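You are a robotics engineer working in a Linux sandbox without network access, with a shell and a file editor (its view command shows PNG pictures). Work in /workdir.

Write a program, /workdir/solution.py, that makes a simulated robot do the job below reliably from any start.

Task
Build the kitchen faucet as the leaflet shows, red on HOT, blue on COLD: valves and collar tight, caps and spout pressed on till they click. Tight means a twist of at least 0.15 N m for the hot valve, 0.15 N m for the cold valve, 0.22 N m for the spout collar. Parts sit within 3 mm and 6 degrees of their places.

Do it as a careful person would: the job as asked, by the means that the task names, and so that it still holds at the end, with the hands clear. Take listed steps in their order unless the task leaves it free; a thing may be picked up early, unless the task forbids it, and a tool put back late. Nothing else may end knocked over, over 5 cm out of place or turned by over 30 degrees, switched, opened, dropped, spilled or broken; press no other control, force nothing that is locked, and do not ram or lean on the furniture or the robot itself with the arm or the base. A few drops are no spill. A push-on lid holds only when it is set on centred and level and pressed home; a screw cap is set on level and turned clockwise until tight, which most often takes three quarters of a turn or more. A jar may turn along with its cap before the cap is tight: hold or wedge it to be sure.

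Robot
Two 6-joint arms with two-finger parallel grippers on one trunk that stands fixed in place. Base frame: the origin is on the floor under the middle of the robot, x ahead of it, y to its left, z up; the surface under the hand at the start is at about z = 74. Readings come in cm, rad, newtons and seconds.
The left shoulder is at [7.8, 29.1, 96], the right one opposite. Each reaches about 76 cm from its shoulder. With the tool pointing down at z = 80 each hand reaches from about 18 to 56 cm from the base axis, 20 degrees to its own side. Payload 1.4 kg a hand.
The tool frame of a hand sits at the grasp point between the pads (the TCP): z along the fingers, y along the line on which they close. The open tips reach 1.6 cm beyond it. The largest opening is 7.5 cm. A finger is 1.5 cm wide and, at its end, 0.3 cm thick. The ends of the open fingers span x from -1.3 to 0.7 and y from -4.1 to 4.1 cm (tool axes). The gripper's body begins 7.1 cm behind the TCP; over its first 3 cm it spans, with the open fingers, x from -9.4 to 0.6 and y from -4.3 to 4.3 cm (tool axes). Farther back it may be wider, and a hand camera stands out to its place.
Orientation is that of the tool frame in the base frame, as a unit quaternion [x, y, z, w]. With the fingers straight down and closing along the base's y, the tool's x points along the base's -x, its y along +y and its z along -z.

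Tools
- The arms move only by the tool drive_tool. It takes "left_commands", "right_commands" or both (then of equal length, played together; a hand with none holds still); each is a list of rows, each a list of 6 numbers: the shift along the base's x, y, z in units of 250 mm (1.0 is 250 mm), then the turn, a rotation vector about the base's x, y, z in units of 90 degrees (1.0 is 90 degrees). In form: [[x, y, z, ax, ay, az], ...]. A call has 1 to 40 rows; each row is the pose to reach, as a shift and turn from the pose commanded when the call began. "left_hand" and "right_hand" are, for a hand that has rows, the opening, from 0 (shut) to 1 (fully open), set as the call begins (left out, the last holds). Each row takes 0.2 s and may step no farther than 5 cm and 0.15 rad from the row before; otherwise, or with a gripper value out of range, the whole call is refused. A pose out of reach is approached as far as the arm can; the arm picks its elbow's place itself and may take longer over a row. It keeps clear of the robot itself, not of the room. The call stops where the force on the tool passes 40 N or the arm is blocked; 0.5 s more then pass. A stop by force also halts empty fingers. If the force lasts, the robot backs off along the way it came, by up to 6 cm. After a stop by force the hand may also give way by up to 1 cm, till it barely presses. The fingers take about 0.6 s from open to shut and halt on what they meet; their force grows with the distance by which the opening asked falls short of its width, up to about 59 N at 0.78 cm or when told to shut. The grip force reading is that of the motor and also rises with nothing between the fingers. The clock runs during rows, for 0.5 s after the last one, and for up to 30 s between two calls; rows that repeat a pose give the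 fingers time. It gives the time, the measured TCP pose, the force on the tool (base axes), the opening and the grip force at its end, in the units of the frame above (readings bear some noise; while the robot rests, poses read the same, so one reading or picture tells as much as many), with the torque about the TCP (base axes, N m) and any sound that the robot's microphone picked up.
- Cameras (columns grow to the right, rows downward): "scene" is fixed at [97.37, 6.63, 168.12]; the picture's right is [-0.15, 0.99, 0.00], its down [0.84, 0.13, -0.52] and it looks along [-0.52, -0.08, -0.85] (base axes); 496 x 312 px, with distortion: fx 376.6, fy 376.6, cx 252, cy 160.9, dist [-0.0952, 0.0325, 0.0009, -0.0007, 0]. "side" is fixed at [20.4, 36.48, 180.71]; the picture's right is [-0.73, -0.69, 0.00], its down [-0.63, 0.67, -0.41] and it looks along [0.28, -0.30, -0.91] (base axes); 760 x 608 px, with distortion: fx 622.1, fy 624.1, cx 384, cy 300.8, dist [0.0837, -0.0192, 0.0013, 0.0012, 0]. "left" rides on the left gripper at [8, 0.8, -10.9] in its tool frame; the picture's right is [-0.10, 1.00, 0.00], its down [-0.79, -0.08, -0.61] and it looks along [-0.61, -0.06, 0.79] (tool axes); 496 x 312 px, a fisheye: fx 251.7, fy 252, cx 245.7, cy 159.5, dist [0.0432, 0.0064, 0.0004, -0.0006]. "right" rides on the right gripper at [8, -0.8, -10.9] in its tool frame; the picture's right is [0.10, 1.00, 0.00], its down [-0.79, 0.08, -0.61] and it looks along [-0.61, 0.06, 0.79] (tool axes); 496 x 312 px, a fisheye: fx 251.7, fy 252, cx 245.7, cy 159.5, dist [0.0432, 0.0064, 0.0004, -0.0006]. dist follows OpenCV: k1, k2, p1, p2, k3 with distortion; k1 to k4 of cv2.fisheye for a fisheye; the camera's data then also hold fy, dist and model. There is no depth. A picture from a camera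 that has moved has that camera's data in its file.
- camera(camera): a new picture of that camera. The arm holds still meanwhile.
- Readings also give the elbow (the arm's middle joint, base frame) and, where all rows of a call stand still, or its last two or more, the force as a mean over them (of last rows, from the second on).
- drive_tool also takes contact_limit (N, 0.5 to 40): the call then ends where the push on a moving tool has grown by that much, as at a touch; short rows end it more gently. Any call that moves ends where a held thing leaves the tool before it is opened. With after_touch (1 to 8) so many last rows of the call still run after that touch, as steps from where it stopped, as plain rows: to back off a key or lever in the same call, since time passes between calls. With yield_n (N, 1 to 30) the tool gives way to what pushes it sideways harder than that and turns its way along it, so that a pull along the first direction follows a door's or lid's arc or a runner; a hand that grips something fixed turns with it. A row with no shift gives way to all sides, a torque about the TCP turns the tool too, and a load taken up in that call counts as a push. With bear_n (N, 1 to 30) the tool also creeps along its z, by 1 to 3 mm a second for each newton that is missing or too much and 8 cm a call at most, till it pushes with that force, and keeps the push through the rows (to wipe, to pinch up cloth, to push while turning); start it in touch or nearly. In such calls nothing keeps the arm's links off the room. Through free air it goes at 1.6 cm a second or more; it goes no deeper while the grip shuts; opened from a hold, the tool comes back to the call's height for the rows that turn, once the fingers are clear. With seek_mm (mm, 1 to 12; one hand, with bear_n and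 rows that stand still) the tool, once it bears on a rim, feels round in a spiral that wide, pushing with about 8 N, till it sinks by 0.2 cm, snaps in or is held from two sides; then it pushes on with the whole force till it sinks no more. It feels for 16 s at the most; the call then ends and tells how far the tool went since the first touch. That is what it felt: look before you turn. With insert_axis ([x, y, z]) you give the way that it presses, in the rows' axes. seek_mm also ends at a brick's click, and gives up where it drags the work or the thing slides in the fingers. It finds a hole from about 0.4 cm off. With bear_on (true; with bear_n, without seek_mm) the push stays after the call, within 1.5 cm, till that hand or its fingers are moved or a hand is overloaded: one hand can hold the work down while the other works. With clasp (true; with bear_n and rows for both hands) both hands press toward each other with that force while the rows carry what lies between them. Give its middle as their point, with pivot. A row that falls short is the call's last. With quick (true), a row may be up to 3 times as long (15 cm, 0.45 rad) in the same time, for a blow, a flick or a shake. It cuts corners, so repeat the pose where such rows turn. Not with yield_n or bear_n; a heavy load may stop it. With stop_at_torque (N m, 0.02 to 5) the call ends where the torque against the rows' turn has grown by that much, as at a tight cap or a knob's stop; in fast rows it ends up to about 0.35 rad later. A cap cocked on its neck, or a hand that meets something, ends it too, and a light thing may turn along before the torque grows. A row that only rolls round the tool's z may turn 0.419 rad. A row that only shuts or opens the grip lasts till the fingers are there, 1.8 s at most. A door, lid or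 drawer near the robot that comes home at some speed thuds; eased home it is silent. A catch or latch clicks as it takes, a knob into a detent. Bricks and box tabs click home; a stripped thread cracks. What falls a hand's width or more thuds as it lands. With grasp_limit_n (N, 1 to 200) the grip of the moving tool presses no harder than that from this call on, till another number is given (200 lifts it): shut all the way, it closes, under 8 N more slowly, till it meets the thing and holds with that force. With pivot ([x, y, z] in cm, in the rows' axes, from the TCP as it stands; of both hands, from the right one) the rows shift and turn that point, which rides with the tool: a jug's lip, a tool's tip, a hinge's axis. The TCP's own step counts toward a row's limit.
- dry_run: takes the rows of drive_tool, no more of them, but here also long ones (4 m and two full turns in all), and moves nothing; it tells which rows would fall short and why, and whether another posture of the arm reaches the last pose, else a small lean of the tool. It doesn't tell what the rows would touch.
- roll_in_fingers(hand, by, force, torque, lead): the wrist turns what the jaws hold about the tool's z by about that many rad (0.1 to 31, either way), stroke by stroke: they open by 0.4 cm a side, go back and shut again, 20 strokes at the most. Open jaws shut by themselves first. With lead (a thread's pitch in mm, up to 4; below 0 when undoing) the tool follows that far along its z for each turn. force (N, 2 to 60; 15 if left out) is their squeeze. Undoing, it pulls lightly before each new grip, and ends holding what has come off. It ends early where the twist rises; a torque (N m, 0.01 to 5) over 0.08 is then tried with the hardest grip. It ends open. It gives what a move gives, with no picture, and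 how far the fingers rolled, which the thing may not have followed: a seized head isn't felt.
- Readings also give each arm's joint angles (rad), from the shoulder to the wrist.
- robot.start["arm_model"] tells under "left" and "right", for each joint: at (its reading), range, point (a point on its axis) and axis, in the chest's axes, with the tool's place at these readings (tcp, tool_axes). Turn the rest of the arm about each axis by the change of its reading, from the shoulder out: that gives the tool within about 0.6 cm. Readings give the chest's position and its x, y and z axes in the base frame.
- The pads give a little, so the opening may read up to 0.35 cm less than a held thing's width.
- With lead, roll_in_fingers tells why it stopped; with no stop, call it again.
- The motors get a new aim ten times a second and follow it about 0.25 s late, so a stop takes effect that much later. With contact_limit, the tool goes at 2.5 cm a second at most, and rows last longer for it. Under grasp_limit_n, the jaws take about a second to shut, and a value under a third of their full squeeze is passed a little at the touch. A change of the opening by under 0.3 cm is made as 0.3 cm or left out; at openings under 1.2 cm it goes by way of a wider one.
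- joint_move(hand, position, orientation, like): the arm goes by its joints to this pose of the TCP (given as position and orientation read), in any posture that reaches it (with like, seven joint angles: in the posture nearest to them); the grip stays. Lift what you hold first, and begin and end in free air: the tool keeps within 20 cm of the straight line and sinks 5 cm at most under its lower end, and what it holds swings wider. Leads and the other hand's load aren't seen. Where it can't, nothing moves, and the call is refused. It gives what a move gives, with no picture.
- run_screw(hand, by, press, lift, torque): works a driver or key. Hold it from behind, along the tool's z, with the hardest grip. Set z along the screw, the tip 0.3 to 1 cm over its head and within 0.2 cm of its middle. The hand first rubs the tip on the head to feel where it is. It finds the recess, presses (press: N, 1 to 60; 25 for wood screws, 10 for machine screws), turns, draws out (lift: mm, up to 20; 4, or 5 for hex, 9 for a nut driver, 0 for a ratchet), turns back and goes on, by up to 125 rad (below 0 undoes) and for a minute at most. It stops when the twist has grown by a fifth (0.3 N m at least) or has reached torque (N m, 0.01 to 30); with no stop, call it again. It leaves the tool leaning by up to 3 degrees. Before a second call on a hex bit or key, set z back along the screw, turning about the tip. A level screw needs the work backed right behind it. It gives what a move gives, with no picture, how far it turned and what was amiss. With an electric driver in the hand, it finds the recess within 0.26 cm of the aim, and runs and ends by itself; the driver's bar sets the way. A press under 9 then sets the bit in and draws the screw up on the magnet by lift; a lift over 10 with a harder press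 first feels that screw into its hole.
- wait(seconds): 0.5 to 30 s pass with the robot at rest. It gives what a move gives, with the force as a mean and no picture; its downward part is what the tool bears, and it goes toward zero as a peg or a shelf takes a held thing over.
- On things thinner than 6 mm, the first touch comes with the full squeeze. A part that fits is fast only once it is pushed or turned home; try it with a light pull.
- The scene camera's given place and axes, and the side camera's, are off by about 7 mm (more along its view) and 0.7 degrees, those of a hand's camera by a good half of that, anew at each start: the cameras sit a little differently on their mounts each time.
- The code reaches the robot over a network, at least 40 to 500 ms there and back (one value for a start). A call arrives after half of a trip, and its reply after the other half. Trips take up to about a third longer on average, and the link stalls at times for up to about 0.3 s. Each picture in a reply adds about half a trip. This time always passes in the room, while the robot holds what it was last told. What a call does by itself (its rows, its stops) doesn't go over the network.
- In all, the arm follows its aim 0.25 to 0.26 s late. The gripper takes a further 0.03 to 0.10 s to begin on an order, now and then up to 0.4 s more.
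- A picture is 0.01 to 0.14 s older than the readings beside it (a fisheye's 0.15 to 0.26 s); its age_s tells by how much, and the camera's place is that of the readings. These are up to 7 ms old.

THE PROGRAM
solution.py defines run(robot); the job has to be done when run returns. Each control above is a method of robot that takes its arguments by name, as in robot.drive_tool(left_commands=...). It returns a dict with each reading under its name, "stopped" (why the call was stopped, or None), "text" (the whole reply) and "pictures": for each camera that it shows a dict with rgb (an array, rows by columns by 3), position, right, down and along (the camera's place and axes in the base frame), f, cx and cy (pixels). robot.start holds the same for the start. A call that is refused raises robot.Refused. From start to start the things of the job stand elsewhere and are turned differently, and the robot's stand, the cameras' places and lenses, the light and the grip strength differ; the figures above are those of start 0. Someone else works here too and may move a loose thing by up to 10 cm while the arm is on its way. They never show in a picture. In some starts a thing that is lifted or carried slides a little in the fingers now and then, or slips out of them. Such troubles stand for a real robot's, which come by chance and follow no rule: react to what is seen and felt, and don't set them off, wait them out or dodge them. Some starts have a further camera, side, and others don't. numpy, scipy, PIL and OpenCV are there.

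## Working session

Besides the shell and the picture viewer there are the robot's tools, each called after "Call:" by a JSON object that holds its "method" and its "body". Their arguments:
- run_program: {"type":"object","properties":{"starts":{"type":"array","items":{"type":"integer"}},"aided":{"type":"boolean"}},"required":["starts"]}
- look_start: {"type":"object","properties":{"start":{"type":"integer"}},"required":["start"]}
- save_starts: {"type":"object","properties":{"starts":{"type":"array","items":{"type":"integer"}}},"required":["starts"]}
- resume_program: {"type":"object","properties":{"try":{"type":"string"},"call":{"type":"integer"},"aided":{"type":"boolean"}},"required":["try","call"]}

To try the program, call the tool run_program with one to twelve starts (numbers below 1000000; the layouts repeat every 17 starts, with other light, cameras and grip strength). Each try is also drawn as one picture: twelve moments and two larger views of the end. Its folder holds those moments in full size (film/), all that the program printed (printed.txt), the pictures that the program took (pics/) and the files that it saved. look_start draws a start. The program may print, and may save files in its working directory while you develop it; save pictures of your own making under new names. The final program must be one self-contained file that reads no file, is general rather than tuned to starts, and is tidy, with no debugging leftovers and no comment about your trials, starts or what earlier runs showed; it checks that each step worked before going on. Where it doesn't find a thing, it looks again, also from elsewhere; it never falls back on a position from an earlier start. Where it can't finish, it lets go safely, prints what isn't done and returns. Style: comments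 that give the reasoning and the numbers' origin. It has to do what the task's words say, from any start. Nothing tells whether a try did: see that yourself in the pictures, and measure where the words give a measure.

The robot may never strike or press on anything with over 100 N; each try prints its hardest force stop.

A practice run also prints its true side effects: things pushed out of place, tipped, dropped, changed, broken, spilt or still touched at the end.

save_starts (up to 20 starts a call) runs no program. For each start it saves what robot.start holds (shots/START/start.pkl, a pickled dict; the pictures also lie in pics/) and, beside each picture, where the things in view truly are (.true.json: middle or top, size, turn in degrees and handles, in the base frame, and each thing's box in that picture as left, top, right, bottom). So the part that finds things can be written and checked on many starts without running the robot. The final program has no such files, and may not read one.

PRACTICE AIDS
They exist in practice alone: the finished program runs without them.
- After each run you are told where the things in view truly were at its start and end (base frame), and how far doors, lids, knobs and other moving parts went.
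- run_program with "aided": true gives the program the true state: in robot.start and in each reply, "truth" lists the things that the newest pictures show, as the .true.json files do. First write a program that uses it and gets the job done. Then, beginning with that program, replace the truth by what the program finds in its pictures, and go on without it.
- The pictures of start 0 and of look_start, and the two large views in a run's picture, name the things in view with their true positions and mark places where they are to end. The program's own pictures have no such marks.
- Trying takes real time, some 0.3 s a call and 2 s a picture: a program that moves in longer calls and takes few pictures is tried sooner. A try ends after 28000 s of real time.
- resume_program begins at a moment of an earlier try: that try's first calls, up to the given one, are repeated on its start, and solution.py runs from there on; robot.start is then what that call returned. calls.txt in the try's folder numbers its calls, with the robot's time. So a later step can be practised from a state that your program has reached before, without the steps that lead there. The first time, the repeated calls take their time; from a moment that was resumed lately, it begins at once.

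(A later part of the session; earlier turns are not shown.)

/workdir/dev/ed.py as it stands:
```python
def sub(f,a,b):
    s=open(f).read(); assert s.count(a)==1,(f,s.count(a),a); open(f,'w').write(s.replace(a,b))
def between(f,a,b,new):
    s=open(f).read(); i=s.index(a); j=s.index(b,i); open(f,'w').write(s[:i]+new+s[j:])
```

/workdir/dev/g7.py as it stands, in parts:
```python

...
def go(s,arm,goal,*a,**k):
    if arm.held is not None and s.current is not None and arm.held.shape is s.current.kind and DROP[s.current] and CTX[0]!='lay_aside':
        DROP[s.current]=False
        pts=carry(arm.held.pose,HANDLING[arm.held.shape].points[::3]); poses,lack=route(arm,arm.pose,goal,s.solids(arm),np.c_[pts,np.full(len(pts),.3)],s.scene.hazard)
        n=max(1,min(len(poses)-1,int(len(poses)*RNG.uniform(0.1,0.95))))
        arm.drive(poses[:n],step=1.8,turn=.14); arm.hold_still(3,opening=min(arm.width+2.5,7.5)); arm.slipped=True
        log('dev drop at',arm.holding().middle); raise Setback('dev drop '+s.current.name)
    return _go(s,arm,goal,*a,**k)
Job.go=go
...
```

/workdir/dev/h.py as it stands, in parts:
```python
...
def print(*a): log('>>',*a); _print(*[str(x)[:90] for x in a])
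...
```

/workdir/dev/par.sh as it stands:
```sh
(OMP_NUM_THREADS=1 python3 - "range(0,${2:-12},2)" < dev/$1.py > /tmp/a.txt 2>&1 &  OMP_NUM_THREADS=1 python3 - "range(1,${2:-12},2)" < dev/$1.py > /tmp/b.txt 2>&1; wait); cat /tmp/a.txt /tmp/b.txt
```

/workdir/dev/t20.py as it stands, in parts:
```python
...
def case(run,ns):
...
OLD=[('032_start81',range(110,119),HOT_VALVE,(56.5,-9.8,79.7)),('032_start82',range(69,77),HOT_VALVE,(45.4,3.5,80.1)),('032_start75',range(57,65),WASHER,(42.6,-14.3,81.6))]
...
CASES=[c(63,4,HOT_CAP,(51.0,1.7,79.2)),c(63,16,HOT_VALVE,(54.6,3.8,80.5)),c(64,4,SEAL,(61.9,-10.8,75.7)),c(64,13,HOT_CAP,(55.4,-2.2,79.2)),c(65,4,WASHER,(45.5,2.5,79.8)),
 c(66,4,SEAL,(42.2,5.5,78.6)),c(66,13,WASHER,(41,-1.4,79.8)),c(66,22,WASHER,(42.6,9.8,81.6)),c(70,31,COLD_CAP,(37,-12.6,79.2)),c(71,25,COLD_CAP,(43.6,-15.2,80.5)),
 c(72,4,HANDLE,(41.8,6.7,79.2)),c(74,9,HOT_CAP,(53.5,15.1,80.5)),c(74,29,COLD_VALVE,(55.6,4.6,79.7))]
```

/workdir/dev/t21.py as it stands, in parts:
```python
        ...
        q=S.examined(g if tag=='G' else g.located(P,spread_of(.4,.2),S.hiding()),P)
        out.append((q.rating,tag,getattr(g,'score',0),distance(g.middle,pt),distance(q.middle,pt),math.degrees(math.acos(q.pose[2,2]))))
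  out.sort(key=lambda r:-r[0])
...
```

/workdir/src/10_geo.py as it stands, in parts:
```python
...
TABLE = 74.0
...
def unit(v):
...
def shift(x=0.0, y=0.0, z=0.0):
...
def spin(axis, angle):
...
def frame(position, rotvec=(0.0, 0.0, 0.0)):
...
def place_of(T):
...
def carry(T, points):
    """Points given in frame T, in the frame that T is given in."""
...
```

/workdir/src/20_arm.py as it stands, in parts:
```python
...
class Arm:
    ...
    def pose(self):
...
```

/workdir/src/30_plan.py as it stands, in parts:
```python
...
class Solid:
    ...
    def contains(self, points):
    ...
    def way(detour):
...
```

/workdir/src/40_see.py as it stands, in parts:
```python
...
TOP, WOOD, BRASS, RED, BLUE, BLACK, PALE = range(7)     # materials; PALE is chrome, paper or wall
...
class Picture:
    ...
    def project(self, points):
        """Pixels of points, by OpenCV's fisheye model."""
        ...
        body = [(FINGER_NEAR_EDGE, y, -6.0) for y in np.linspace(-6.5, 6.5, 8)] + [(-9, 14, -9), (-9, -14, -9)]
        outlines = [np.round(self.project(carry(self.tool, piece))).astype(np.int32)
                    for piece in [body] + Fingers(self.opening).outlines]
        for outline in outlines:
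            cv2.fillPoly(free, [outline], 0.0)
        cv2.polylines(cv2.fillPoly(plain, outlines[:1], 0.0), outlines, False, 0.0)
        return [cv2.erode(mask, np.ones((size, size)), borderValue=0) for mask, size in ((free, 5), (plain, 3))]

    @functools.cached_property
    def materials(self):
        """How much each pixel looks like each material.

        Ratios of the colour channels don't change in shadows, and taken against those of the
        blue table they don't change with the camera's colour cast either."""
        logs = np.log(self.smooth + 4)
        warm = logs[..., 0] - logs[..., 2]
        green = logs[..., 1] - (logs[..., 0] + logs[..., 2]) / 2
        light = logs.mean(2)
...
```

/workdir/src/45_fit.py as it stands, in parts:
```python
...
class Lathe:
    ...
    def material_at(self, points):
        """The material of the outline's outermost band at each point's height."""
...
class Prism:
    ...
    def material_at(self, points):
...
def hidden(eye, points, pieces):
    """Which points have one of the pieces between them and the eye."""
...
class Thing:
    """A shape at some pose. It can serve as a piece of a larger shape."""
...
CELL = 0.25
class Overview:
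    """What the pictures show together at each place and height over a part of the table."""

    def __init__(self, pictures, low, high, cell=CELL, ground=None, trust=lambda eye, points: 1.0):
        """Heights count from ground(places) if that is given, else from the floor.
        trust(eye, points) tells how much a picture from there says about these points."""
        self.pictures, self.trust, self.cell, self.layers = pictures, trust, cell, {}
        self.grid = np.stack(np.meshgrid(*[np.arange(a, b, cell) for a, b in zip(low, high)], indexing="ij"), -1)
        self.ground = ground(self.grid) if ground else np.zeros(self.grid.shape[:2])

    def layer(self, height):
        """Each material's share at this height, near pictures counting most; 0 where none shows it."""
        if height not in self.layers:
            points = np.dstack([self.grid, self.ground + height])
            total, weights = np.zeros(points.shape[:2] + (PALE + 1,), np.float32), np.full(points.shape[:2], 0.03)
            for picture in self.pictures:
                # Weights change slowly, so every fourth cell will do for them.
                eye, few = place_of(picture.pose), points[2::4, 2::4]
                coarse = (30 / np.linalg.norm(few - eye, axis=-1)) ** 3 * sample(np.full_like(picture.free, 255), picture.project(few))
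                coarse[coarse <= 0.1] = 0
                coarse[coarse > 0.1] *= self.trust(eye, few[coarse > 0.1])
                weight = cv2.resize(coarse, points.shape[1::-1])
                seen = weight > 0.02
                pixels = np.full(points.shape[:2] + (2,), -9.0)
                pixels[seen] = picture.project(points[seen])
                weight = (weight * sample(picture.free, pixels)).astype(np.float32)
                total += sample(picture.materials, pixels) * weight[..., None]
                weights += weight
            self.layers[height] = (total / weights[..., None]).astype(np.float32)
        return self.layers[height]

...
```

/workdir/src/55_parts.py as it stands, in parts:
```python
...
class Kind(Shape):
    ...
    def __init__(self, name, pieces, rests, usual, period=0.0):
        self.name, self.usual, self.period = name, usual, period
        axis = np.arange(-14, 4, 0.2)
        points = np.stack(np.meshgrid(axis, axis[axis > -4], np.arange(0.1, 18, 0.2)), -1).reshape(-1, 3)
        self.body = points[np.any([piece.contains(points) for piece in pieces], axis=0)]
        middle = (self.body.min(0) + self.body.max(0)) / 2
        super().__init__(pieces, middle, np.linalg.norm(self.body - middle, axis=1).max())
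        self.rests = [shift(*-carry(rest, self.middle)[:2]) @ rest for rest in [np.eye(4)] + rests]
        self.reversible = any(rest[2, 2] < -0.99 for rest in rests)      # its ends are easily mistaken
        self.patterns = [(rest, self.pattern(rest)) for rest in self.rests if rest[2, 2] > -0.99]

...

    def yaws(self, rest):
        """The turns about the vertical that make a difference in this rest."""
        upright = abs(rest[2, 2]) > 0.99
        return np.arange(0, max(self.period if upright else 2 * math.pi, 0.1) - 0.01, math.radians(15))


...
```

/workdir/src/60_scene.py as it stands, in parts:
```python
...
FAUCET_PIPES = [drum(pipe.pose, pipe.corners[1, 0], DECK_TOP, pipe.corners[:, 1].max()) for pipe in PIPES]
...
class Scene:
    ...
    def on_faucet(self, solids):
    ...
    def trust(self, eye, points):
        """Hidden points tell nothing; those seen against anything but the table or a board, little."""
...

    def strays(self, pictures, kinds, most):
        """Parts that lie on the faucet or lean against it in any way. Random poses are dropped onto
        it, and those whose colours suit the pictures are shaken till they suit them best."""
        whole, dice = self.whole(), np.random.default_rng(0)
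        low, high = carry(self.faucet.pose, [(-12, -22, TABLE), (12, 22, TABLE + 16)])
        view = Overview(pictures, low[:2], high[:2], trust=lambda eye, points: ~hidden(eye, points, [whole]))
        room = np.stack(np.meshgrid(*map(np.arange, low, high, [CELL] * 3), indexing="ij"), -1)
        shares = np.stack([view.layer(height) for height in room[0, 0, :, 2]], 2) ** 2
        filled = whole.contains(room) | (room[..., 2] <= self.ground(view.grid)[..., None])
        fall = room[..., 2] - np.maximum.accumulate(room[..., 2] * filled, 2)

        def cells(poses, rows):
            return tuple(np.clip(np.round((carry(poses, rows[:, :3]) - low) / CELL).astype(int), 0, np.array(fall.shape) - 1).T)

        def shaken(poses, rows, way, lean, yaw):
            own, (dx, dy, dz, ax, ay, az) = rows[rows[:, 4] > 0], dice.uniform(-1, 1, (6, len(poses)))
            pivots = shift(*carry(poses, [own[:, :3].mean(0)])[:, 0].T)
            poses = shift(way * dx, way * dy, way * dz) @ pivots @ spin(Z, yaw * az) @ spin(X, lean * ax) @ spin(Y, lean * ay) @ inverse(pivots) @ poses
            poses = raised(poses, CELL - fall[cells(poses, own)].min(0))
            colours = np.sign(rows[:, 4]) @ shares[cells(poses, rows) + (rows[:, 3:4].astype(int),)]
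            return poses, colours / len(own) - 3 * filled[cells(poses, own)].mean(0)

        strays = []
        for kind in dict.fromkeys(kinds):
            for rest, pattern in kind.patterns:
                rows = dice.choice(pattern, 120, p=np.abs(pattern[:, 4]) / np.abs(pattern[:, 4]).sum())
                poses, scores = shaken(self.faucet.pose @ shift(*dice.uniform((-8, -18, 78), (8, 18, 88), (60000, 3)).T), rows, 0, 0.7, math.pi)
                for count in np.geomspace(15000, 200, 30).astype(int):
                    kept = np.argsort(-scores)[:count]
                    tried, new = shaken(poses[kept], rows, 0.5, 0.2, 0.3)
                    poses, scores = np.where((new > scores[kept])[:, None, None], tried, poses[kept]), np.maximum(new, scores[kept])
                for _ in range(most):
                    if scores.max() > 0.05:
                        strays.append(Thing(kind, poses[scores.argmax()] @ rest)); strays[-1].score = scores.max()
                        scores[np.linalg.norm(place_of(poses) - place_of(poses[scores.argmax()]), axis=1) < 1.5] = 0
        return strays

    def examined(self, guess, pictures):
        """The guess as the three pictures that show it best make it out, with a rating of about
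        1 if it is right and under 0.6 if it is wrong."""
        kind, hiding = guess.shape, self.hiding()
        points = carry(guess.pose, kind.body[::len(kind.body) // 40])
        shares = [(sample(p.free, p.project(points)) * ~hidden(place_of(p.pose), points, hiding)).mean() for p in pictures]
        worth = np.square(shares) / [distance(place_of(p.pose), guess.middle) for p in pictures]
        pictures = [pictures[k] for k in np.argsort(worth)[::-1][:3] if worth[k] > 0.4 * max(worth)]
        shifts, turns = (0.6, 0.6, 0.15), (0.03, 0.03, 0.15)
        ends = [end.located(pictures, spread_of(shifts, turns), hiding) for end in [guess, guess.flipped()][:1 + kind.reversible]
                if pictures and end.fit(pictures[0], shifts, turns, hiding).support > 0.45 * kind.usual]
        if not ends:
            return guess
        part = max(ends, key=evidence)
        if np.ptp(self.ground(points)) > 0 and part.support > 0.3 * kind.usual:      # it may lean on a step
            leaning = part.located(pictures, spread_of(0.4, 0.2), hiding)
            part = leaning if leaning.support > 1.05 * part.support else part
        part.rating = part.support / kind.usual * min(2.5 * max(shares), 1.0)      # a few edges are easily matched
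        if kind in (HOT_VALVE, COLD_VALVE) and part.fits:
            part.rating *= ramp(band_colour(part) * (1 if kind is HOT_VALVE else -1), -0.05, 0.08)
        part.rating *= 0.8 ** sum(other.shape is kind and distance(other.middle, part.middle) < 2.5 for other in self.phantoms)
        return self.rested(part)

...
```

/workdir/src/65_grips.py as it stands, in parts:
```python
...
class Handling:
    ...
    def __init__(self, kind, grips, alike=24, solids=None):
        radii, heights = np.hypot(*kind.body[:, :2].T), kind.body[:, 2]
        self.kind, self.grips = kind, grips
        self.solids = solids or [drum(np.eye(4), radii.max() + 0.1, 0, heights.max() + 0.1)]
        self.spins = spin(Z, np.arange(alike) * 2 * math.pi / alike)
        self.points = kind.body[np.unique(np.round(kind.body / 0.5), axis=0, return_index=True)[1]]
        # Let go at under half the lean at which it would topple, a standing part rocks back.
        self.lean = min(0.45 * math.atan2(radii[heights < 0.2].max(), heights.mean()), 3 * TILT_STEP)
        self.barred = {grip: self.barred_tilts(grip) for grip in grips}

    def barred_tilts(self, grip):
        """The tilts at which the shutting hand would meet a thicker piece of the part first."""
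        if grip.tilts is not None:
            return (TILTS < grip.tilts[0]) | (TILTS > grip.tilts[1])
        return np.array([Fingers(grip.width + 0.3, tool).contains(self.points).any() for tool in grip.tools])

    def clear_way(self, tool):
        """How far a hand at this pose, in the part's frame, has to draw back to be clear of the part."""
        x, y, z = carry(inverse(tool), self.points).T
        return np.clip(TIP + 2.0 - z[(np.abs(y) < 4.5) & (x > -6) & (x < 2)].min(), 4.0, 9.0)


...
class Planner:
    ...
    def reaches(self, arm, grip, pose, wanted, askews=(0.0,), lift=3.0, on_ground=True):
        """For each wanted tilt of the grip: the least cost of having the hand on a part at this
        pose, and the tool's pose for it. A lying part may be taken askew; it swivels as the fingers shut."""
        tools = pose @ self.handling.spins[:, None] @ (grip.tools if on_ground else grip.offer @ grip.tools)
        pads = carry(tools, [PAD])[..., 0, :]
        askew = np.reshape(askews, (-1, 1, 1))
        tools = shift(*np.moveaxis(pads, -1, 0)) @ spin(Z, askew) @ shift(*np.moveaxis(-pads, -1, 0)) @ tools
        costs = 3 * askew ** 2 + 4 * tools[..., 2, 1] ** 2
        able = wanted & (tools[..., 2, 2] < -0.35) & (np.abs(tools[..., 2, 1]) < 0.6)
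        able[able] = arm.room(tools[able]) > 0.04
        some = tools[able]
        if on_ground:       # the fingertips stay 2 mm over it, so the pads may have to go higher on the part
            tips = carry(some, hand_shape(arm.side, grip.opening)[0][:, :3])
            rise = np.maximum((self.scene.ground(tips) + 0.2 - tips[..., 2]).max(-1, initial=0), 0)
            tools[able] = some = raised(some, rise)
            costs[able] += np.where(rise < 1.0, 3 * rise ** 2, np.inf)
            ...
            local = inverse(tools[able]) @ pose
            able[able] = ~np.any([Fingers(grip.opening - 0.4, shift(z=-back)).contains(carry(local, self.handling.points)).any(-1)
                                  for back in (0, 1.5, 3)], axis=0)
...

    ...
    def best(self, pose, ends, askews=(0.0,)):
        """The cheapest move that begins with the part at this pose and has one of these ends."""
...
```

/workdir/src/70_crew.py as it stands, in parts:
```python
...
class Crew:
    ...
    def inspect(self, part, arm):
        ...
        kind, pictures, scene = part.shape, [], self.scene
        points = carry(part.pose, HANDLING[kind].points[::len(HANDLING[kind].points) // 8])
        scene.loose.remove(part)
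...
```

View /workdir/v/s.png

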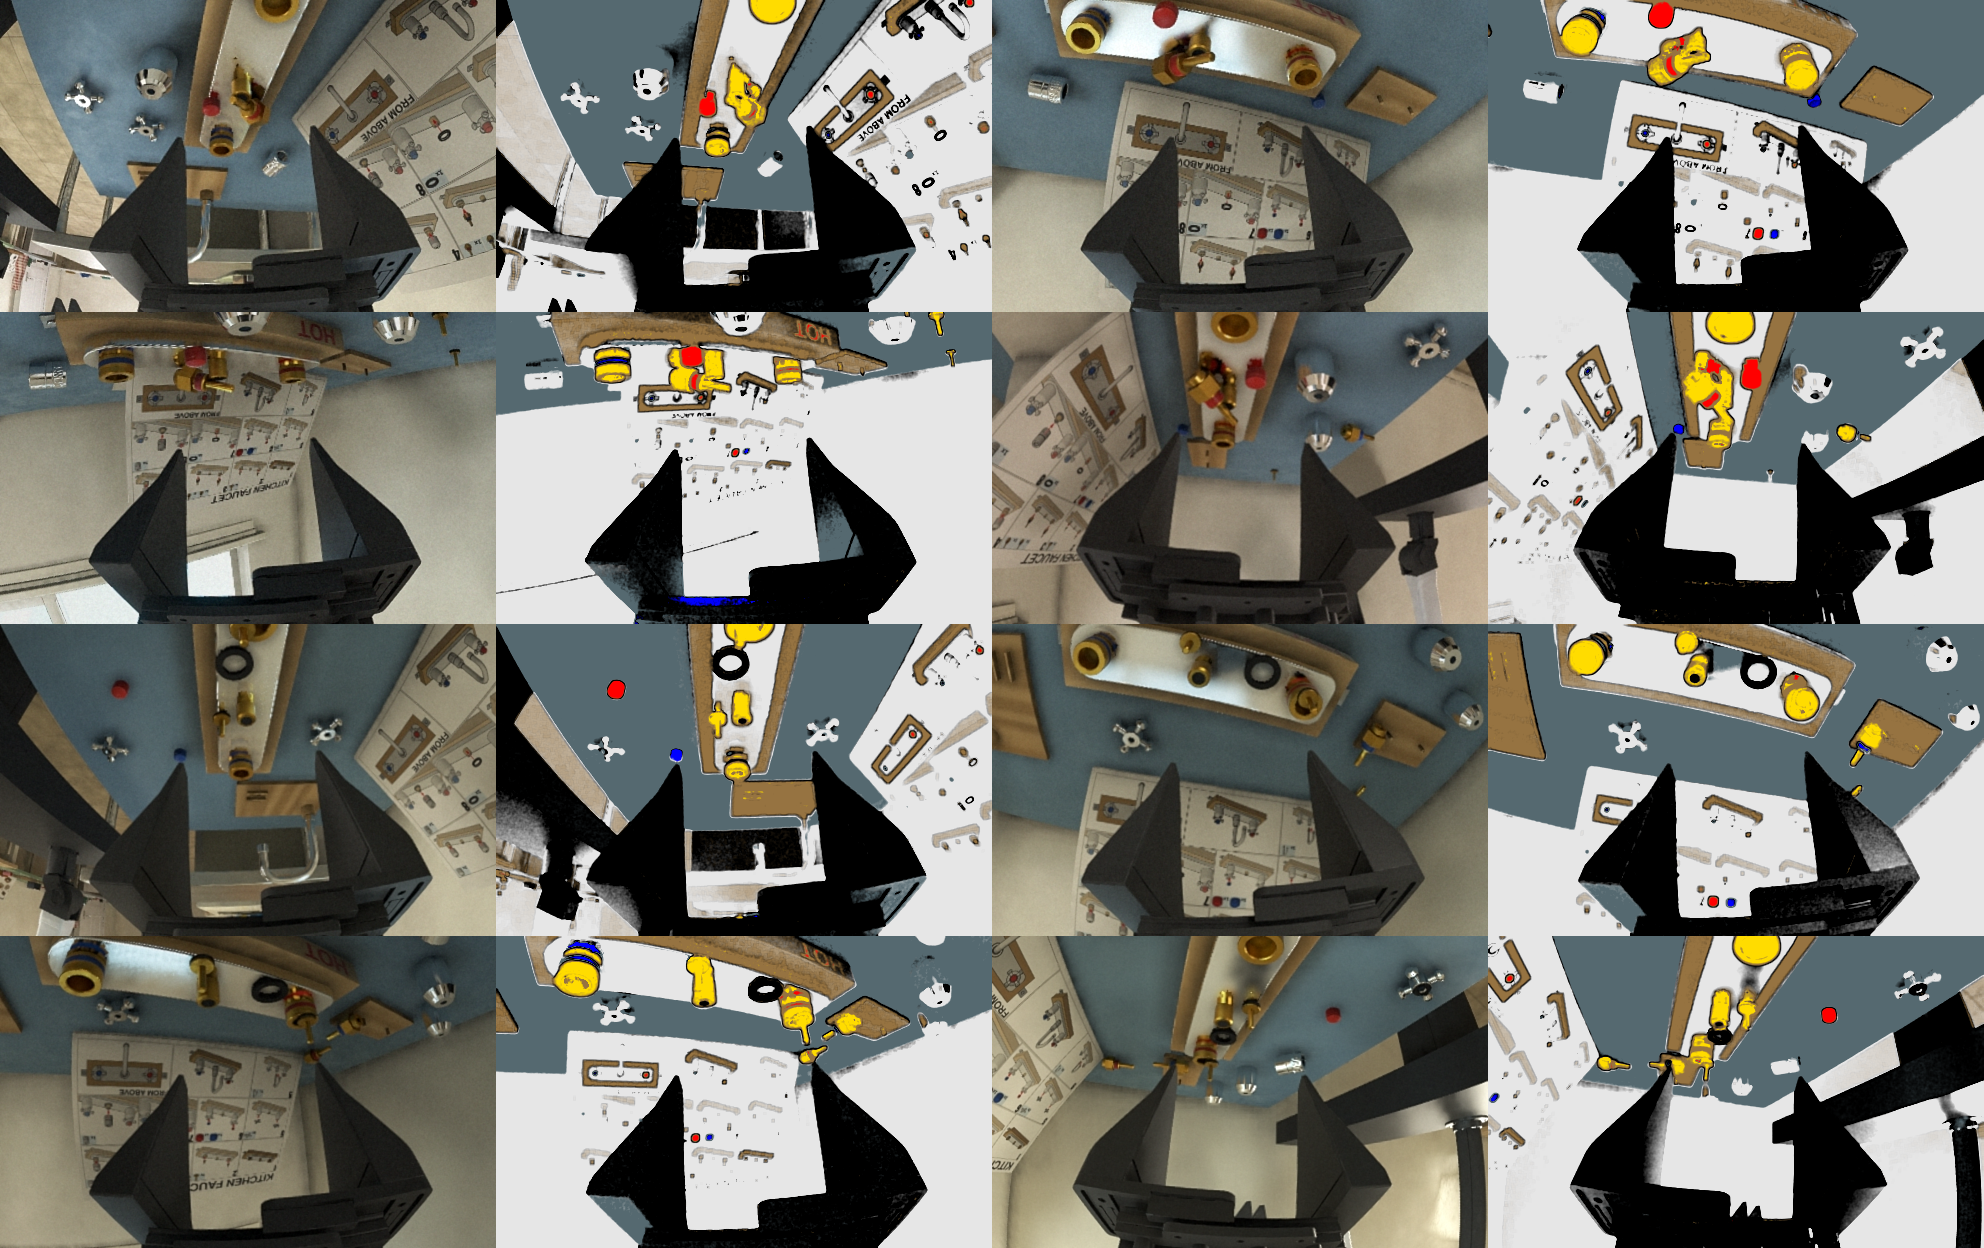

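```bash
cd /workdir && grep -h "search pic" runs/0{27,28,29,31,32}_start*/log.txt | grep -o "('spout seal', \[[^]]*\], [0-9]*)" | sort | uniq | awk '{print $NF}' | sort | uniq -c
python3 - <<'E'
exec(open('dev/ed.py').read())
between('src/60_scene.py','    def strays(self','    def examined(self','''    def strays(self, pictures, kinds, most):
        """Coloured parts that lie on the faucet or lean against it in any way. Seen from all round,
        only the room that they fill has their colours in every picture. Random poses are strewn
        over that room, and shaken till they fill it best."""
        whole, dice, strays = self.whole(), np.random.default_rng(0), []
        low, high = carry(self.faucet.pose, [(-12, -22, TABLE), (12, 22, TABLE + 15)])
        view = Overview(pictures, low[:2], high[:2], trust=lambda eye, points: ~hidden(eye, points, [whole]))
        room = np.stack(np.meshgrid(*map(np.arange, low, high, [CELL] * 3), indexing="ij"), -1)
        filled = whole.contains(room)
        shares = np.stack([view.layer(height) for height in room[0, 0, :, 2]], 2) ** 4 * ~ndimage.binary_dilation(filled, iterations=2)[..., None]

        def worth(poses, rows):
            cells = tuple(np.clip(np.round((carry(poses, rows[:, :3]) - low) / CELL).astype(int), 0, np.array(filled.shape) - 1).T)
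            return rows[:, 4] @ shares[cells + (rows[:, 3:4].astype(int),)] - np.maximum(rows[:, 4], 0) @ filled[cells]

        for kind in dict.fromkeys(kinds):
            rows = kind.cloud(dice)
            odds = shares[..., np.unique(rows[:, 3]).astype(int)].sum(-1).ravel() + 1e-9
            places = dice.choice(room.reshape(-1, 3), 20000, p=odds / odds.sum())
            poses = frame(places, Rotation.random(len(places), random_state=0).as_rotvec())
            scores = worth(poses, rows)
            for count, step in zip(np.geomspace(5000, 300, 40).astype(int), np.geomspace(0.6, 0.15, 40)):
                kept = np.argsort(-scores)[:count]
                tried = poses[kept] @ frame(*dice.normal(0, step, (2, count, 3)) / np.reshape([1.5, kind.size], (2, 1, 1)))
                new = worth(tried, rows)
                poses, scores = np.where((new > scores[kept])[:, None, None], tried, poses[kept]), np.maximum(new, scores[kept])
            for _ in range(most):
                if scores.max() > 0.05:
                    strays.append(Thing(kind, poses[scores.argmax()] @ shift(*-kind.middle))); strays[-1].score = scores.max()
                    scores[np.linalg.norm(place_of(poses) - place_of(poses[scores.argmax()]), axis=1) < 1.5] = 0
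        return strays

''')
sub('src/55_parts.py','''    def yaws(self, rest):''','''    def cloud(self, dice):
        """Some pattern rows about the part's middle, in all three dimensions."""
        inner = dice.choice(self.body, 100)
        material = np.max([np.where(piece.contains(inner), piece.material_at(inner), 0) for piece in self.pieces], axis=0)
        outer = inner + 0.9 * unit(dice.normal(size=inner.shape))
        outer = outer[np.linalg.norm(outer[:, None] - self.body[::3], axis=-1).min(1) > 0.5]
        return np.r_[np.c_[inner - self.middle, np.minimum(material, PALE), np.full(100, 0.01)],
                     np.c_[outer - self.middle, np.tile([np.bincount(material).argmax(), -0.5 / len(outer)], (len(outer), 1))]]

    def yaws(self, rest):''')
E
sed -i 's/math.acos(q.pose\[2,2\])/math.acos(np.clip(q.pose[2,2],-1,1))/' dev/t21.py; grep -n "def frame" -A12 src/10_geo.py;  sh dev/par.sh t21 16 | sort -n
```

```text
      5 0)
      1 180)
      1 56)
48:def frame(position, rotvec=(0.0, 0.0, 0.0)):
49-    T = shift(*position)
50-    T[:3, :3] = cv2.Rodrigues(np.array(rotvec, float))[0]
51-    return T
52-
53-
54-def place_of(T):
55-    return T[..., :3, 3]
56-
57-
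58-def rotvec_between(A, B):
59-    """The turn, about the base's axes, that takes pose A to pose B."""
60-    return Rotation.from_matrix(B[..., :3, :3] @ np.swapaxes(A[..., :3, :3], -1, -2)).as_rotvec()
    T = shift(*position)
    T = shift(*position)
    poses = frame(places, Rotation.random(len(places), random_state=0).as_rotvec())
    poses = frame(places, Rotation.random(len(places), random_state=0).as_rotvec())
  File "/workdir/src/10_geo.py", line 49, in frame
  File "/workdir/src/10_geo.py", line 49, in frame
  File "/workdir/src/60_scene.py", line 223, in strays
  File "/workdir/src/60_scene.py", line 223, in strays
  File "<stdin>", line 7, in <module>
  File "<stdin>", line 7, in <module>
Traceback (most recent call last):
Traceback (most recent call last):
TypeError: shift() takes from 0 to 3 positional arguments but 20000 were given
TypeError: shift() takes from 0 to 3 positional arguments but 20000 were given
```

```bash
cd /workdir && sed -n 1,110p src/10_geo.py
```

```text
import contextlib
import copy
import functools
import itertools
import math
from collections import Counter

import cv2
import numpy as np
from scipy import ndimage
from scipy.optimize import least_squares
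from scipy.spatial.transform import Rotation

TABLE = 74.0
UP = np.array([0.0, 0.0, 1.0])
X, Y, Z = 0, 1, 2


# ------------------------------------------------------------------ poses
# A pose is a 4 x 4 matrix. Most helpers also take stacks of them.

def unit(v):
    v = np.asarray(v, float)
    return v / (np.linalg.norm(v, axis=-1, keepdims=True) + 1e-12)


def beyond(v, slack):
    """The vector, shortened by slack."""
    return unit(v) * max(np.linalg.norm(v) - slack, 0.0)


def shift(x=0.0, y=0.0, z=0.0):
    x, y, z = np.broadcast_arrays(x, y, z)
    T = np.tile(np.eye(4), x.shape + (1, 1))
    T[..., 0, 3], T[..., 1, 3], T[..., 2, 3] = x, y, z
    return T


def spin(axis, angle):
    angle = np.asarray(angle, float)
    T = np.tile(np.eye(4), angle.shape + (1, 1))
    i, j = (axis + 1) % 3, (axis + 2) % 3
    T[..., i, i] = T[..., j, j] = np.cos(angle)
    T[..., j, i], T[..., i, j] = np.sin(angle), -np.sin(angle)
    return T


def frame(position, rotvec=(0.0, 0.0, 0.0)):
    T = shift(*position)
    T[:3, :3] = cv2.Rodrigues(np.array(rotvec, float))[0]
    return T


def place_of(T):
    return T[..., :3, 3]


def rotvec_between(A, B):
    """The turn, about the base's axes, that takes pose A to pose B."""
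    return Rotation.from_matrix(B[..., :3, :3] @ np.swapaxes(A[..., :3, :3], -1, -2)).as_rotvec()


def angle_between(A, B):
    return np.arccos(np.clip(((A[..., :3, :3] * B[..., :3, :3]).sum((-1, -2)) - 1) / 2, -1, 1))


def inverse(T):
    return np.linalg.inv(T)


def carry(T, points):
    """Points given in frame T, in the frame that T is given in."""
    return np.asarray(points, float) @ np.swapaxes(T[..., :3, :3], -1, -2) + (
        T[:3, 3] if T.ndim == 2 else T[..., None, :3, 3])


def moved(T, step, rotvec=(0.0, 0.0, 0.0)):
    """Pose T shifted along, and turned in place about, the base's axes."""
    return frame(place_of(T) + step, rotvec) @ shift(*-place_of(T)) @ T


def raised(T, height):
    return shift(z=height) @ T


def backed(T, way):
    """Tool pose T drawn back along its fingers."""
    return T @ shift(z=-way)


def wrap(angle, period=2 * math.pi):
    return (angle + period / 2) % period - period / 2


def heading(v):
    return math.atan2(v[1], v[0])


def distance(a, b):
    return float(np.linalg.norm(np.asarray(a, float) - b))


def turned_like(goal, pose, period):
    """The goal, turned about its axis by whole periods (by any angle if that is 0) to be most like pose."""
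    relative = inverse(goal) @ pose
    angle = math.atan2(relative[1, 0] - relative[0, 1], relative[0, 0] + relative[1, 1])
    return goal @ spin(Z, angle - (wrap(angle, period) if period else 0.0))


DOWN = np.diag([-1.0, 1.0, -1.0, 1.0])
```

```bash
cd /workdir && python3 - <<'E'
exec(open('dev/ed.py').read())
sub('src/10_geo.py','''    T = shift(*position)
    T[:3, :3] = cv2.Rodrigues(np.array(rotvec, float))[0]
''','''    T = shift(*np.moveaxis(position, -1, 0))
    T[..., :3, :3] = Rotation.from_rotvec(np.array(rotvec, float)).as_matrix()
''')
E
sh dev/par.sh t21 16 | sort -n
```

```text
0 63 hot cap 4s GOOD G0.74(s0.00 d0.3>0.1 t0) S0.71(s0.73 d0.3>0.2 t3) G0.40(s0.00 d0.3>0.3 t90) | BAD G0.00(s0.00 d3.9>3.9 t90)
1 63 hot valve 5s GOOD S0.96(s0.26 d0.4>0.3 t70) | BAD G0.00(s0.00 d3.3>3.3 t0) G0.00(s0.00 d1.9>1.9 t0) G0.00(s0.00 d3.7>3.7 t90)
2 64 seal 4s GOOD S0.91(s0.48 d0.3>0.3 t93) | BAD S0.49(s0.31 d1.9>2.0 t66) G0.00(s0.00 d2.1>2.1 t0) G0.00(s0.00 d4.3>4.3 t0)
3 64 hot cap 4s GOOD G0.68(s0.00 d0.1>0.1 t0) S0.67(s0.66 d0.3>0.2 t0) G0.00(s0.00 d0.2>0.2 t90) | BAD G0.00(s0.00 d10.5>10.5 t0) G0.00(s0.00 d10.8>10.8 t90) G0.00(s0.00 d7.7>7.7 t90)
4 65 washer 4s GOOD G0.95(s0.00 d0.2>0.1 t0) | BAD G1.16(s0.00 d9.6>9.7 t0) G0.00(s0.00 d9.7>9.7 t106) G0.00(s0.00 d3.4>3.4 t106)
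5 66 seal 4s GOOD S1.19(s0.36 d0.5>0.1 t0) G1.18(s0.00 d0.0>0.1 t0) | BAD S0.00(s0.50 d16.6>16.7 t84) S0.00(s0.40 d15.5>15.1 t83)
6 66 washer 4s GOOD G0.84(s0.00 d0.0>0.3 t1) | BAD G0.00(s0.00 d7.4>7.4 t0) G0.00(s0.00 d5.8>5.8 t0) G0.00(s0.00 d13.0>13.0 t0)
7 66 washer 4s GOOD  | BAD G0.84(s0.00 d11.5>11.5 t1) G0.00(s0.00 d5.9>5.9 t0) G0.00(s0.00 d14.8>14.8 t0)
8 70 cold cap 4s GOOD G1.02(s0.00 d0.3>0.2 t0) S0.52(s0.66 d0.4>0.2 t70) G0.46(s0.00 d0.2>0.3 t90) | BAD 
9 71 cold cap 4s GOOD S0.74(s0.45 d0.6>0.3 t118) | BAD G0.00(s0.00 d11.7>11.7 t0) G0.00(s0.00 d11.6>11.6 t90)
10 72 handle 4s GOOD  | BAD G0.00(s0.00 d11.7>11.7 t0) G0.00(s0.00 d14.2>14.2 t0) G0.00(s0.00 d5.2>5.2 t0)
11 74 hot cap 4s GOOD S0.38(s0.71 d0.4>0.5 t42) | BAD G0.00(s0.00 d8.7>8.7 t0) G0.00(s0.00 d8.2>8.2 t90)
12 74 cold valve 5s GOOD S0.99(s0.36 d0.4>0.3 t91) | BAD G0.00(s0.00 d6.1>6.1 t0) G0.00(s0.00 d2.9>2.9 t0) G0.00(s0.00 d7.8>7.8 t0)
13 81 hot valve 8s GOOD S0.85(s0.57 d0.5>0.2 t90) | BAD G0.32(s0.00 d1.7>2.0 t90) G0.00(s0.00 d1.4>1.4 t0) G0.00(s0.00 d2.7>2.7 t0)
14 82 hot valve 6s GOOD S0.87(s0.29 d0.3>0.2 t80) | BAD G0.00(s0.00 d2.0>2.0 t0) G0.00(s0.00 d4.9>4.9 t0) G0.00(s0.00 d5.6>5.6 t0)
15 75 washer 5s GOOD  | BAD G0.52(s0.00 d9.7>9.5 t106) G0.22(s0.00 d16.1>15.4 t106) G0.19(s0.00 d9.1>8.7 t106)
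```

```bash
cd /workdir && python3 - <<'E'
exec(open('dev/t20.py').read())
for i in (4,6,7,15):
    run,ns,k,p=(CASES+OLD)[i]; S,P,G=case(run,ns); pt=carry(G,p)
    view=Overview(P,pt[:2]-1.5,pt[:2]+1.5,trust=lambda eye,points:~hidden(eye,points,[S.whole()]))
    print(i,[np.round(view.layer(pt[2]+h)[...,[BRASS,BLACK]].max((0,1)),2).tolist() for h in (-1.2,-0.9,-0.4,0,0.5,1.0,1.3,1.6,2.0)])
    for g in S.strays(P,[k],3): print('  ',round(g.score,2),g.middle-pt,g.pose[2,2])
E
```

```text
4 [[0.9800000190734863, 0.2199999988079071], [1.0, 0.25999999046325684], [0.9900000095367432, 0.23999999463558197], [0.8999999761581421, 0.09000000357627869], [0.949999988079071, 0.009999999776482582], [0.8399999737739563, 0.0], [0.7400000095367432, 0.0], [0.49000000953674316, 0.0], [0.5099999904632568, 0.0]]
   0.42 [ -7.65 -19.54   9.95] -0.10767751275798836
   0.34 [ 5.61 14.96 -5.82] -0.9955681704554524
   0.33 [ 5.47 13.73 -3.39] 0.5093930134248834
6 [[1.0, 0.23000000417232513], [1.0, 0.07000000029802322], [0.9800000190734863, 0.15000000596046448], [0.9599999785423279, 0.07999999821186066], [0.949999988079071, 0.2199999988079071], [0.9800000190734863, 0.07999999821186066], [0.800000011920929, 0.10000000149011612], [0.6399999856948853, 0.11999999731779099], [0.550000011920929, 0.38999998569488525]]
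   0.38 [ 4.51 24.78 -3.14] -0.0656824406128585
   0.37 [ 4.34 23.27 -3.01] 0.37866309739975645
7 [[0.9700000286102295, 0.019999999552965164], [0.949999988079071, 0.009999999776482582], [0.9399999976158142, 0.4000000059604645], [0.9100000262260437, 0.4099999964237213], [0.8999999761581421, 0.41999998688697815], [0.9100000262260437, 0.4399999976158142], [0.8700000047683716, 0.44999998807907104], [0.7599999904632568, 0.46000000834465027], [0.6200000047683716, 0.47999998927116394]]
   0.42 [-11.21 -12.06   7.4 ] -0.23829506292197394
   0.42 [-11.51 -14.52   7.75] -0.00230020359402295
   0.38 [ 2.99 12.73 -4.75] 0.05861201742225457
15 [[1.0, 0.28999999165534973], [1.0, 0.25], [1.0, 0.20999999344348907], [1.0, 0.1599999964237213], [0.9200000166893005, 0.10000000149011612], [0.8600000143051147, 0.029999999329447746], [0.8600000143051147, 0.05000000074505806], [0.8600000143051147, 0.10000000149011612], [0.8600000143051147, 0.10000000149011612]]
   0.41 [-0.51 27.49 -5.26] 0.6925607253317266
   0.41 [ 0.26 29.75 -8.13] -0.994221438343116
   0.41 [-0.36 28.7  -6.15] 0.5983524083557891
```

```bash
cd /workdir && python3 - <<'E'
exec(open('dev/ed.py').read())
sub('src/45_fit.py','''ground=None, trust=lambda eye, points: 1.0):''','''ground=None, trust=lambda eye, points: 1.0, doubt=0.03):''')
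sub('src/45_fit.py','''        trust(eye, points) tells how much a picture from there says about these points."""
        self.pictures, self.trust, self.cell, self.layers = pictures, trust, cell, {}''','''        trust(eye, points) tells how much a picture from there says about these points.
        doubt speaks against every material as much as that many pictures from 30 cm."""
        self.pictures, self.trust, self.doubt, self.cell, self.layers = pictures, trust, doubt, cell, {}''')
sub('src/45_fit.py','np.full(points.shape[:2], 0.03)','np.full(points.shape[:2], self.doubt)')
sub('src/60_scene.py','~hidden(eye, points, [whole]))','~hidden(eye, points, [whole]), doubt=1.5)')
sub('src/60_scene.py','''            odds = shares[..., np.unique(rows[:, 3]).astype(int)].sum(-1).ravel() + 1e-9''','''            odds = shares[..., int(rows[-1, 3])].ravel() + 1e-9''')
sub('src/60_scene.py','scores.max() > 0.05','scores.max() > 0.02')
sub('src/55_parts.py','''        middle = (self.body.min(0)''','''        self.points = self.body[np.unique(np.round(self.body / 0.5), axis=0, return_index=True)[1]]      # one in each half centimetre
        middle = (self.body.min(0)''')
sub('src/55_parts.py','inner = dice.choice(self.body, 100)','inner = dice.choice(self.points, 100)')
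sub('src/55_parts.py','''        outer = inner + 0.9''','''        material[material == BLACK] = np.bincount(material).argmax()
        outer = inner + 0.9''')
sub('src/65_grips.py','''        self.points = kind.body[np.unique(np.round(kind.body / 0.5), axis=0, return_index=True)[1]]
''','')
E
sed -i 's/HANDLING\[arm.held.shape\].points/arm.held.shape.points/; s/HANDLING\[kind\].points/kind.points/g; s/self.handling.points/self.kind.points/; s/contains(self.points)/contains(self.kind.points)/; s/inverse(tool), self.points/inverse(tool), self.kind.points/' src/*.py dev/g7.py; grep -n "\.points" src/*.py; sh dev/par.sh t21 16 | sort -n
```

```text
src/55_parts.py:29:        self.points = self.body[np.unique(np.round(self.body / 0.5), axis=0, return_index=True)[1]]      # one in each half centimetre
src/55_parts.py:58:        inner = dice.choice(self.points, 100)
src/65_grips.py:42:        return np.array([Fingers(grip.width + 0.3, tool).contains(self.kind.points).any() for tool in grip.tools])
src/65_grips.py:46:        x, y, z = carry(inverse(tool), self.kind.points).T
src/65_grips.py:150:            able[able] = ~np.any([Fingers(grip.opening - 0.4, shift(z=-back)).contains(carry(local, self.kind.points)).any(-1)
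src/70_crew.py:48:            points = carry(arm.held.pose, arm.held.shape.points[::3])
src/70_crew.py:217:        points = carry(part.pose, kind.points[::len(kind.points) // 8])
0 63 hot cap 4s GOOD G0.74(s0.00 d0.3>0.1 t0) S0.73(s0.34 d0.4>0.2 t2) G0.40(s0.00 d0.3>0.3 t90) | BAD G0.00(s0.00 d3.9>3.9 t90)
1 63 hot valve 5s GOOD  | BAD G0.00(s0.00 d3.3>3.3 t0) G0.00(s0.00 d1.9>1.9 t0) G0.00(s0.00 d3.7>3.7 t90)
2 64 seal 4s GOOD S0.90(s0.12 d0.4>0.3 t87) | BAD G0.00(s0.00 d2.1>2.1 t0) G0.00(s0.00 d4.3>4.3 t0) S0.00(s0.12 d16.5>16.6 t80)
3 64 hot cap 4s GOOD G0.68(s0.00 d0.1>0.1 t0) S0.66(s0.32 d0.5>0.2 t0) G0.00(s0.00 d0.2>0.2 t90) | BAD G0.00(s0.00 d10.5>10.5 t0) G0.00(s0.00 d10.8>10.8 t90) G0.00(s0.00 d7.7>7.7 t90)
4 65 washer 4s GOOD G0.95(s0.00 d0.2>0.1 t0) | BAD G1.16(s0.00 d9.6>9.7 t0) G0.00(s0.00 d9.7>9.7 t106) G0.00(s0.00 d3.4>3.4 t106)
5 66 seal 4s GOOD G1.18(s0.00 d0.0>0.1 t0) | BAD S0.00(s0.46 d16.0>15.9 t92) S0.00(s0.31 d15.2>15.2 t81) S0.00(s0.26 d16.3>16.2 t17)
6 66 washer 4s GOOD G0.84(s0.00 d0.0>0.3 t1) | BAD G0.00(s0.00 d7.4>7.4 t0) G0.00(s0.00 d5.8>5.8 t0) G0.00(s0.00 d13.0>13.0 t0)
7 66 washer 4s GOOD  | BAD G0.84(s0.00 d11.5>11.5 t1) G0.00(s0.00 d5.9>5.9 t0) G0.00(s0.00 d14.8>14.8 t0)
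8 70 cold cap 4s GOOD G1.02(s0.00 d0.3>0.2 t0) G0.46(s0.00 d0.2>0.3 t90) S0.41(s0.33 d0.6>0.5 t90) | BAD 
9 71 cold cap 3s GOOD S0.87(s0.21 d0.8>0.5 t74) | BAD G0.00(s0.00 d11.7>11.7 t0) G0.00(s0.00 d11.6>11.6 t90)
10 72 handle 5s GOOD  | BAD G0.00(s0.00 d11.7>11.7 t0) G0.00(s0.00 d14.2>14.2 t0) G0.00(s0.00 d5.2>5.2 t0)
11 74 hot cap 3s GOOD S0.00(s0.34 d0.5>0.4 t11) | BAD G0.00(s0.00 d8.7>8.7 t0) G0.00(s0.00 d8.2>8.2 t90)
12 74 cold valve 5s GOOD  | BAD G0.00(s0.00 d6.1>6.1 t0) G0.00(s0.00 d2.9>2.9 t0) G0.00(s0.00 d7.8>7.8 t0)
13 81 hot valve 7s GOOD S0.62(s0.30 d1.9>0.4 t82) | BAD G0.32(s0.00 d1.7>2.0 t90) G0.00(s0.00 d1.4>1.4 t0) G0.00(s0.00 d2.7>2.7 t0)
14 82 hot valve 6s GOOD  | BAD G0.00(s0.00 d2.0>2.0 t0) G0.00(s0.00 d4.9>4.9 t0) G0.00(s0.00 d5.6>5.6 t0)
15 75 washer 5s GOOD  | BAD G0.52(s0.00 d9.7>9.5 t106) S0.33(s0.11 d16.8>16.6 t75) G0.22(s0.00 d16.1>15.4 t106)
```

```bash
cd /workdir && cat > dev/t22.py <<'E'
exec(open('dev/t20.py').read())
for i in eval(sys.argv[1]):
  if i not in (1,2,4,5,6,7,12,13,14,15): continue
  run,ns,k,p=(CASES+OLD)[i]
  S,P,G=case(run,ns); pt=carry(G,p)
  print(i,k.name,*[f'[{g.score:.2f} {g.middle-pt} t{math.degrees(math.acos(np.clip(g.pose[2,2],-1,1))):.0f}]' for g in S.strays(P,[k],4)])
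E
sh dev/par.sh t22 16 | sort -n
```

```text
1 hot valve [0.12 [ -1.28 -14.04   7.15] t158] [0.11 [ -1.72 -13.14   8.56] t107] [0.11 [ -1.26 -13.61  10.  ] t88] [0.11 [-3.46 -2.21 -0.61] t65]
2 seal [0.12 [-0.2  0.2  0.3] t80] [0.12 [-6.99 -5.96 13.76] t87] [0.10 [-7.94 -7.27 13.99] t88] [0.10 [-7.47 -6.46 11.91] t96]
4 washer [0.44 [ -8.12 -19.84   9.96] t92] [0.44 [ -9.9  -18.15   9.72] t90] [0.41 [ -8.7  -17.32  10.17] t92] [0.38 [ -7.42 -19.36  11.62] t91]
5 seal [0.46 [-11.01   1.14  11.49] t90] [0.31 [-11.43   0.95   9.91] t80] [0.26 [-11.15   9.82   6.69] t13] [0.25 [-9.66  0.92 10.61] t85]
6 washer [0.50 [-9.96 -2.86  9.5 ] t93] [0.48 [-9.6  -0.46  9.91] t85] [0.34 [-9.73 -1.06  8.2 ] t127] [0.30 [-8.14 -1.92  9.43] t34]
7 washer [0.62 [-11.73 -14.49   7.94] t89] [0.61 [-11.6  -12.04   8.67] t90] [0.48 [-10.68 -14.01   6.93] t107] [0.47 [-11.83 -12.09   7.08] t105]
12 cold valve [0.17 [ -2.14 -16.76   7.87] t145] [0.15 [ -2.05 -18.39   9.62] t5] [0.15 [ -2.96 -16.16   9.01] t111] [0.15 [ -3.13 -19.27   8.24] t135]
13 hot valve [0.32 [-2.53 -0.3   2.15] t29] [0.30 [-2.6   1.42  2.  ] t37] [0.30 [-0.69 -0.19  1.75] t57] [0.30 [-2.26 -1.47  0.93] t82]
14 hot valve [0.12 [0.24 2.98 1.16] t42] [0.12 [-0.28  1.17  1.55] t38] [0.12 [ 0.93  3.37 -0.78] t104] [0.11 [ 0.08  0.1  -0.17] t84]
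15 washer [0.11 [-11.3   11.34  -5.01] t72] [0.11 [-11.8    9.16  -5.72] t114] [0.09 [-13.59  11.35  -5.37] t85] [0.08 [-0.59 -0.33  0.1 ] t89]
```

```bash
cd /workdir && python3 - <<'E'
exec(open('dev/ed.py').read())
sub('src/60_scene.py','''        view = Overview(pictures, low[:2], high[:2], trust=lambda eye, points: ~hidden(eye, points, [whole]), doubt=1.5)''','''        view = Overview(pictures, low[:2], high[:2], doubt=0.7, trust=lambda eye, points: (      # near or far, all count alike
            ~hidden(eye, points, [whole]) * (np.linalg.norm(points - eye, axis=1) / 30) ** 3))''')
sub('src/60_scene.py','(12, 22, TABLE + 15)','(12, 22, TABLE + 13)')
E
sh dev/par.sh t22 16 | sort -n
```

```text
1 hot valve [0.12 [-3.21 -1.97 -1.07] t96] [0.10 [ 0.1  -0.    0.52] t68] [0.10 [ 0.91 -2.49  0.98] t38] [0.09 [ 2.48 -0.16 -1.5 ] t127]
2 seal [0.25 [-0.21  0.2   0.28] t87] [0.17 [-0.05 -1.53 -0.66] t54] [0.15 [ 0.64  0.79 -1.43] t106]
4 washer [0.07 [ 5.56 15.13 -5.7 ] t69] [0.07 [ 5.63 13.39 -3.81] t95] [0.05 [ 4.52 14.36 -4.78] t42] [0.05 [ 6.03 14.84 -4.11] t114]
5 seal [0.23 [0.01 0.09 0.4 ] t179] [0.10 [-0.92  0.57  1.77] t90]
6 washer [0.19 [1.08 5.98 0.46] t3] [0.16 [ 0.2   4.4  -0.56] t105] [0.15 [-0.84  5.59 -1.31] t141] [0.13 [ 1.1   6.92 -0.73] t119]
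7 washer [0.24 [-0.67 -5.14 -1.39] t2] [0.17 [-2.12 -6.14 -1.96] t89] [0.14 [-0.9  -6.89 -2.53] t116] [0.12 [-0.19 -4.52 -2.76] t124]
12 cold valve [0.15 [-1.57  2.2   0.49] t71] [0.14 [ 1.72  0.51 -0.39] t102] [0.14 [-0.12 -0.18 -0.13] t88] [0.13 [0.94 3.49 0.04] t89]
13 hot valve [0.34 [-2.99 -0.31  2.14] t39] [0.32 [-0.33  0.49 -0.65] t127] [0.32 [-0.71  0.06  1.79] t52] [0.31 [-1.65 -1.56  1.14] t74]
14 hot valve [0.16 [-0.26  0.06  0.04] t80] [0.16 [-0.59  1.38  1.3 ] t29] [0.16 [2.03 2.01 0.58] t65] [0.15 [ 0.98  3.52 -0.41] t94]
15 washer [0.12 [-9.92 10.98 -5.47] t70] [0.11 [-11.23   9.07  -5.97] t103] [0.11 [-11.31  11.21  -4.72] t63] [0.09 [ 8.43  1.36 -5.86] t59]
```

```bash
cd /workdir && python3 - <<'E'
exec(open('dev/ed.py').read())
sub('src/60_scene.py','''        view = Overview(pictures, low[:2], high[:2], doubt=0.7,''','''        rim = carry(spin(Z, np.arange(12) * math.pi / 6), [(1.0, 0, 1.0), (1.0, 0, -3.0)]).reshape(-1, 3)      # with the mirror image
        known = [carry(pipe.pose, rim * (pipe.half + 0.15)) for pipe in self.on_faucet(FAUCET_PIPES)]
        pictures = [picture.without(known + [carry(part.pose, part.shape.points) for part in self.built]) for picture in pictures]
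        view = Overview(pictures, low[:2], high[:2], doubt=0.7,''')
sub('src/40_see.py','''    @functools.cached_property
    def materials''','''    def without(self, clouds):
        """A copy in which the outline round each cloud of points doesn't count."""
        self.materials
        other = copy.copy(self)
        other.free = self.free.copy()
        for cloud in clouds:
            cv2.fillConvexPoly(other.free, cv2.convexHull(np.round(self.project(cloud)).astype(np.int32)), 0.0)
        return other

    @functools.cached_property
    def materials''')
sub('src/55_parts.py','''        material[material == BLACK] = np.bincount(material).argmax()
''','''        main = BRASS if BRASS in material else material.max()
        material[material == BLACK] = main
''')
sub('src/55_parts.py','np.tile([np.bincount(material).argmax(), -0.5','np.tile([main, -0.5')
sub('src/60_scene.py','- np.maximum(rows[:, 4], 0) @ filled[cells]','- 2 * np.maximum(rows[:, 4], 0) @ filled[cells]')
E
sh dev/par.sh t22 16 | sort -n
```

```text
1 hot valve [0.12 [-3.42 -2.13 -0.72] t100] [0.10 [ 0.03 -0.29  0.66] t50] [0.10 [ 0.37 -2.3   0.96] t42] [0.10 [ 2.09 -2.71 -1.43] t114]
2 seal [0.26 [-0.35  0.08  0.26] t87] [0.17 [-0.05 -1.17 -1.13] t71]
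4 washer [0.31 [ 5.8  13.07 -4.63] t136] [0.30 [ 5.12 14.73 -3.23] t57] [0.28 [ 5.19 15.62 -5.97] t93] [0.28 [ 6.51 14.27 -5.29] t141]
5 seal [0.22 [-0.17  0.09  0.43] t178] [0.10 [-0.71  0.48  1.81] t106]
6 washer [0.37 [ 4.41 24.13 -2.7 ] t64] [0.36 [ 4.79 23.34 -4.14] t152] [0.34 [ 4.36 22.61 -2.5 ] t56] [0.34 [ 4.71 25.09 -4.08] t147]
7 washer [0.39 [ 3.39 12.9  -4.69] t73] [0.36 [ 3.33 11.74 -5.74] t149] [0.35 [ 2.71 11.53 -4.39] t63] [0.35 [ 2.14 13.32 -3.91] t25]
12 cold valve [0.16 [-0.14  0.18 -0.02] t92] [0.15 [1.05 3.42 0.21] t90] [0.15 [1.57 1.34 1.  ] t66] [0.15 [ 1.99  1.84 -0.7 ] t113]
13 hot valve [0.35 [-3.29 -0.55  2.02] t46] [0.33 [-1.1  -0.16  2.15] t32] [0.31 [-0.79  0.54 -0.56] t129] [0.30 [-1.15 -1.42 -0.36] t118]
14 hot valve [0.17 [-0.34  0.11  0.03] t80] [0.17 [-1.24  2.11 -0.76] t100] [0.16 [1.96 2.4  0.35] t71] [0.16 [ 1.96  1.04 -0.95] t117]
15 washer [0.47 [ 0.13 29.4  -8.02] t173] [0.46 [-1.04 27.81 -6.44] t135] [0.45 [ 0.45 28.49 -5.93] t109] [0.45 [-0.2  27.21 -4.81] t43]
```

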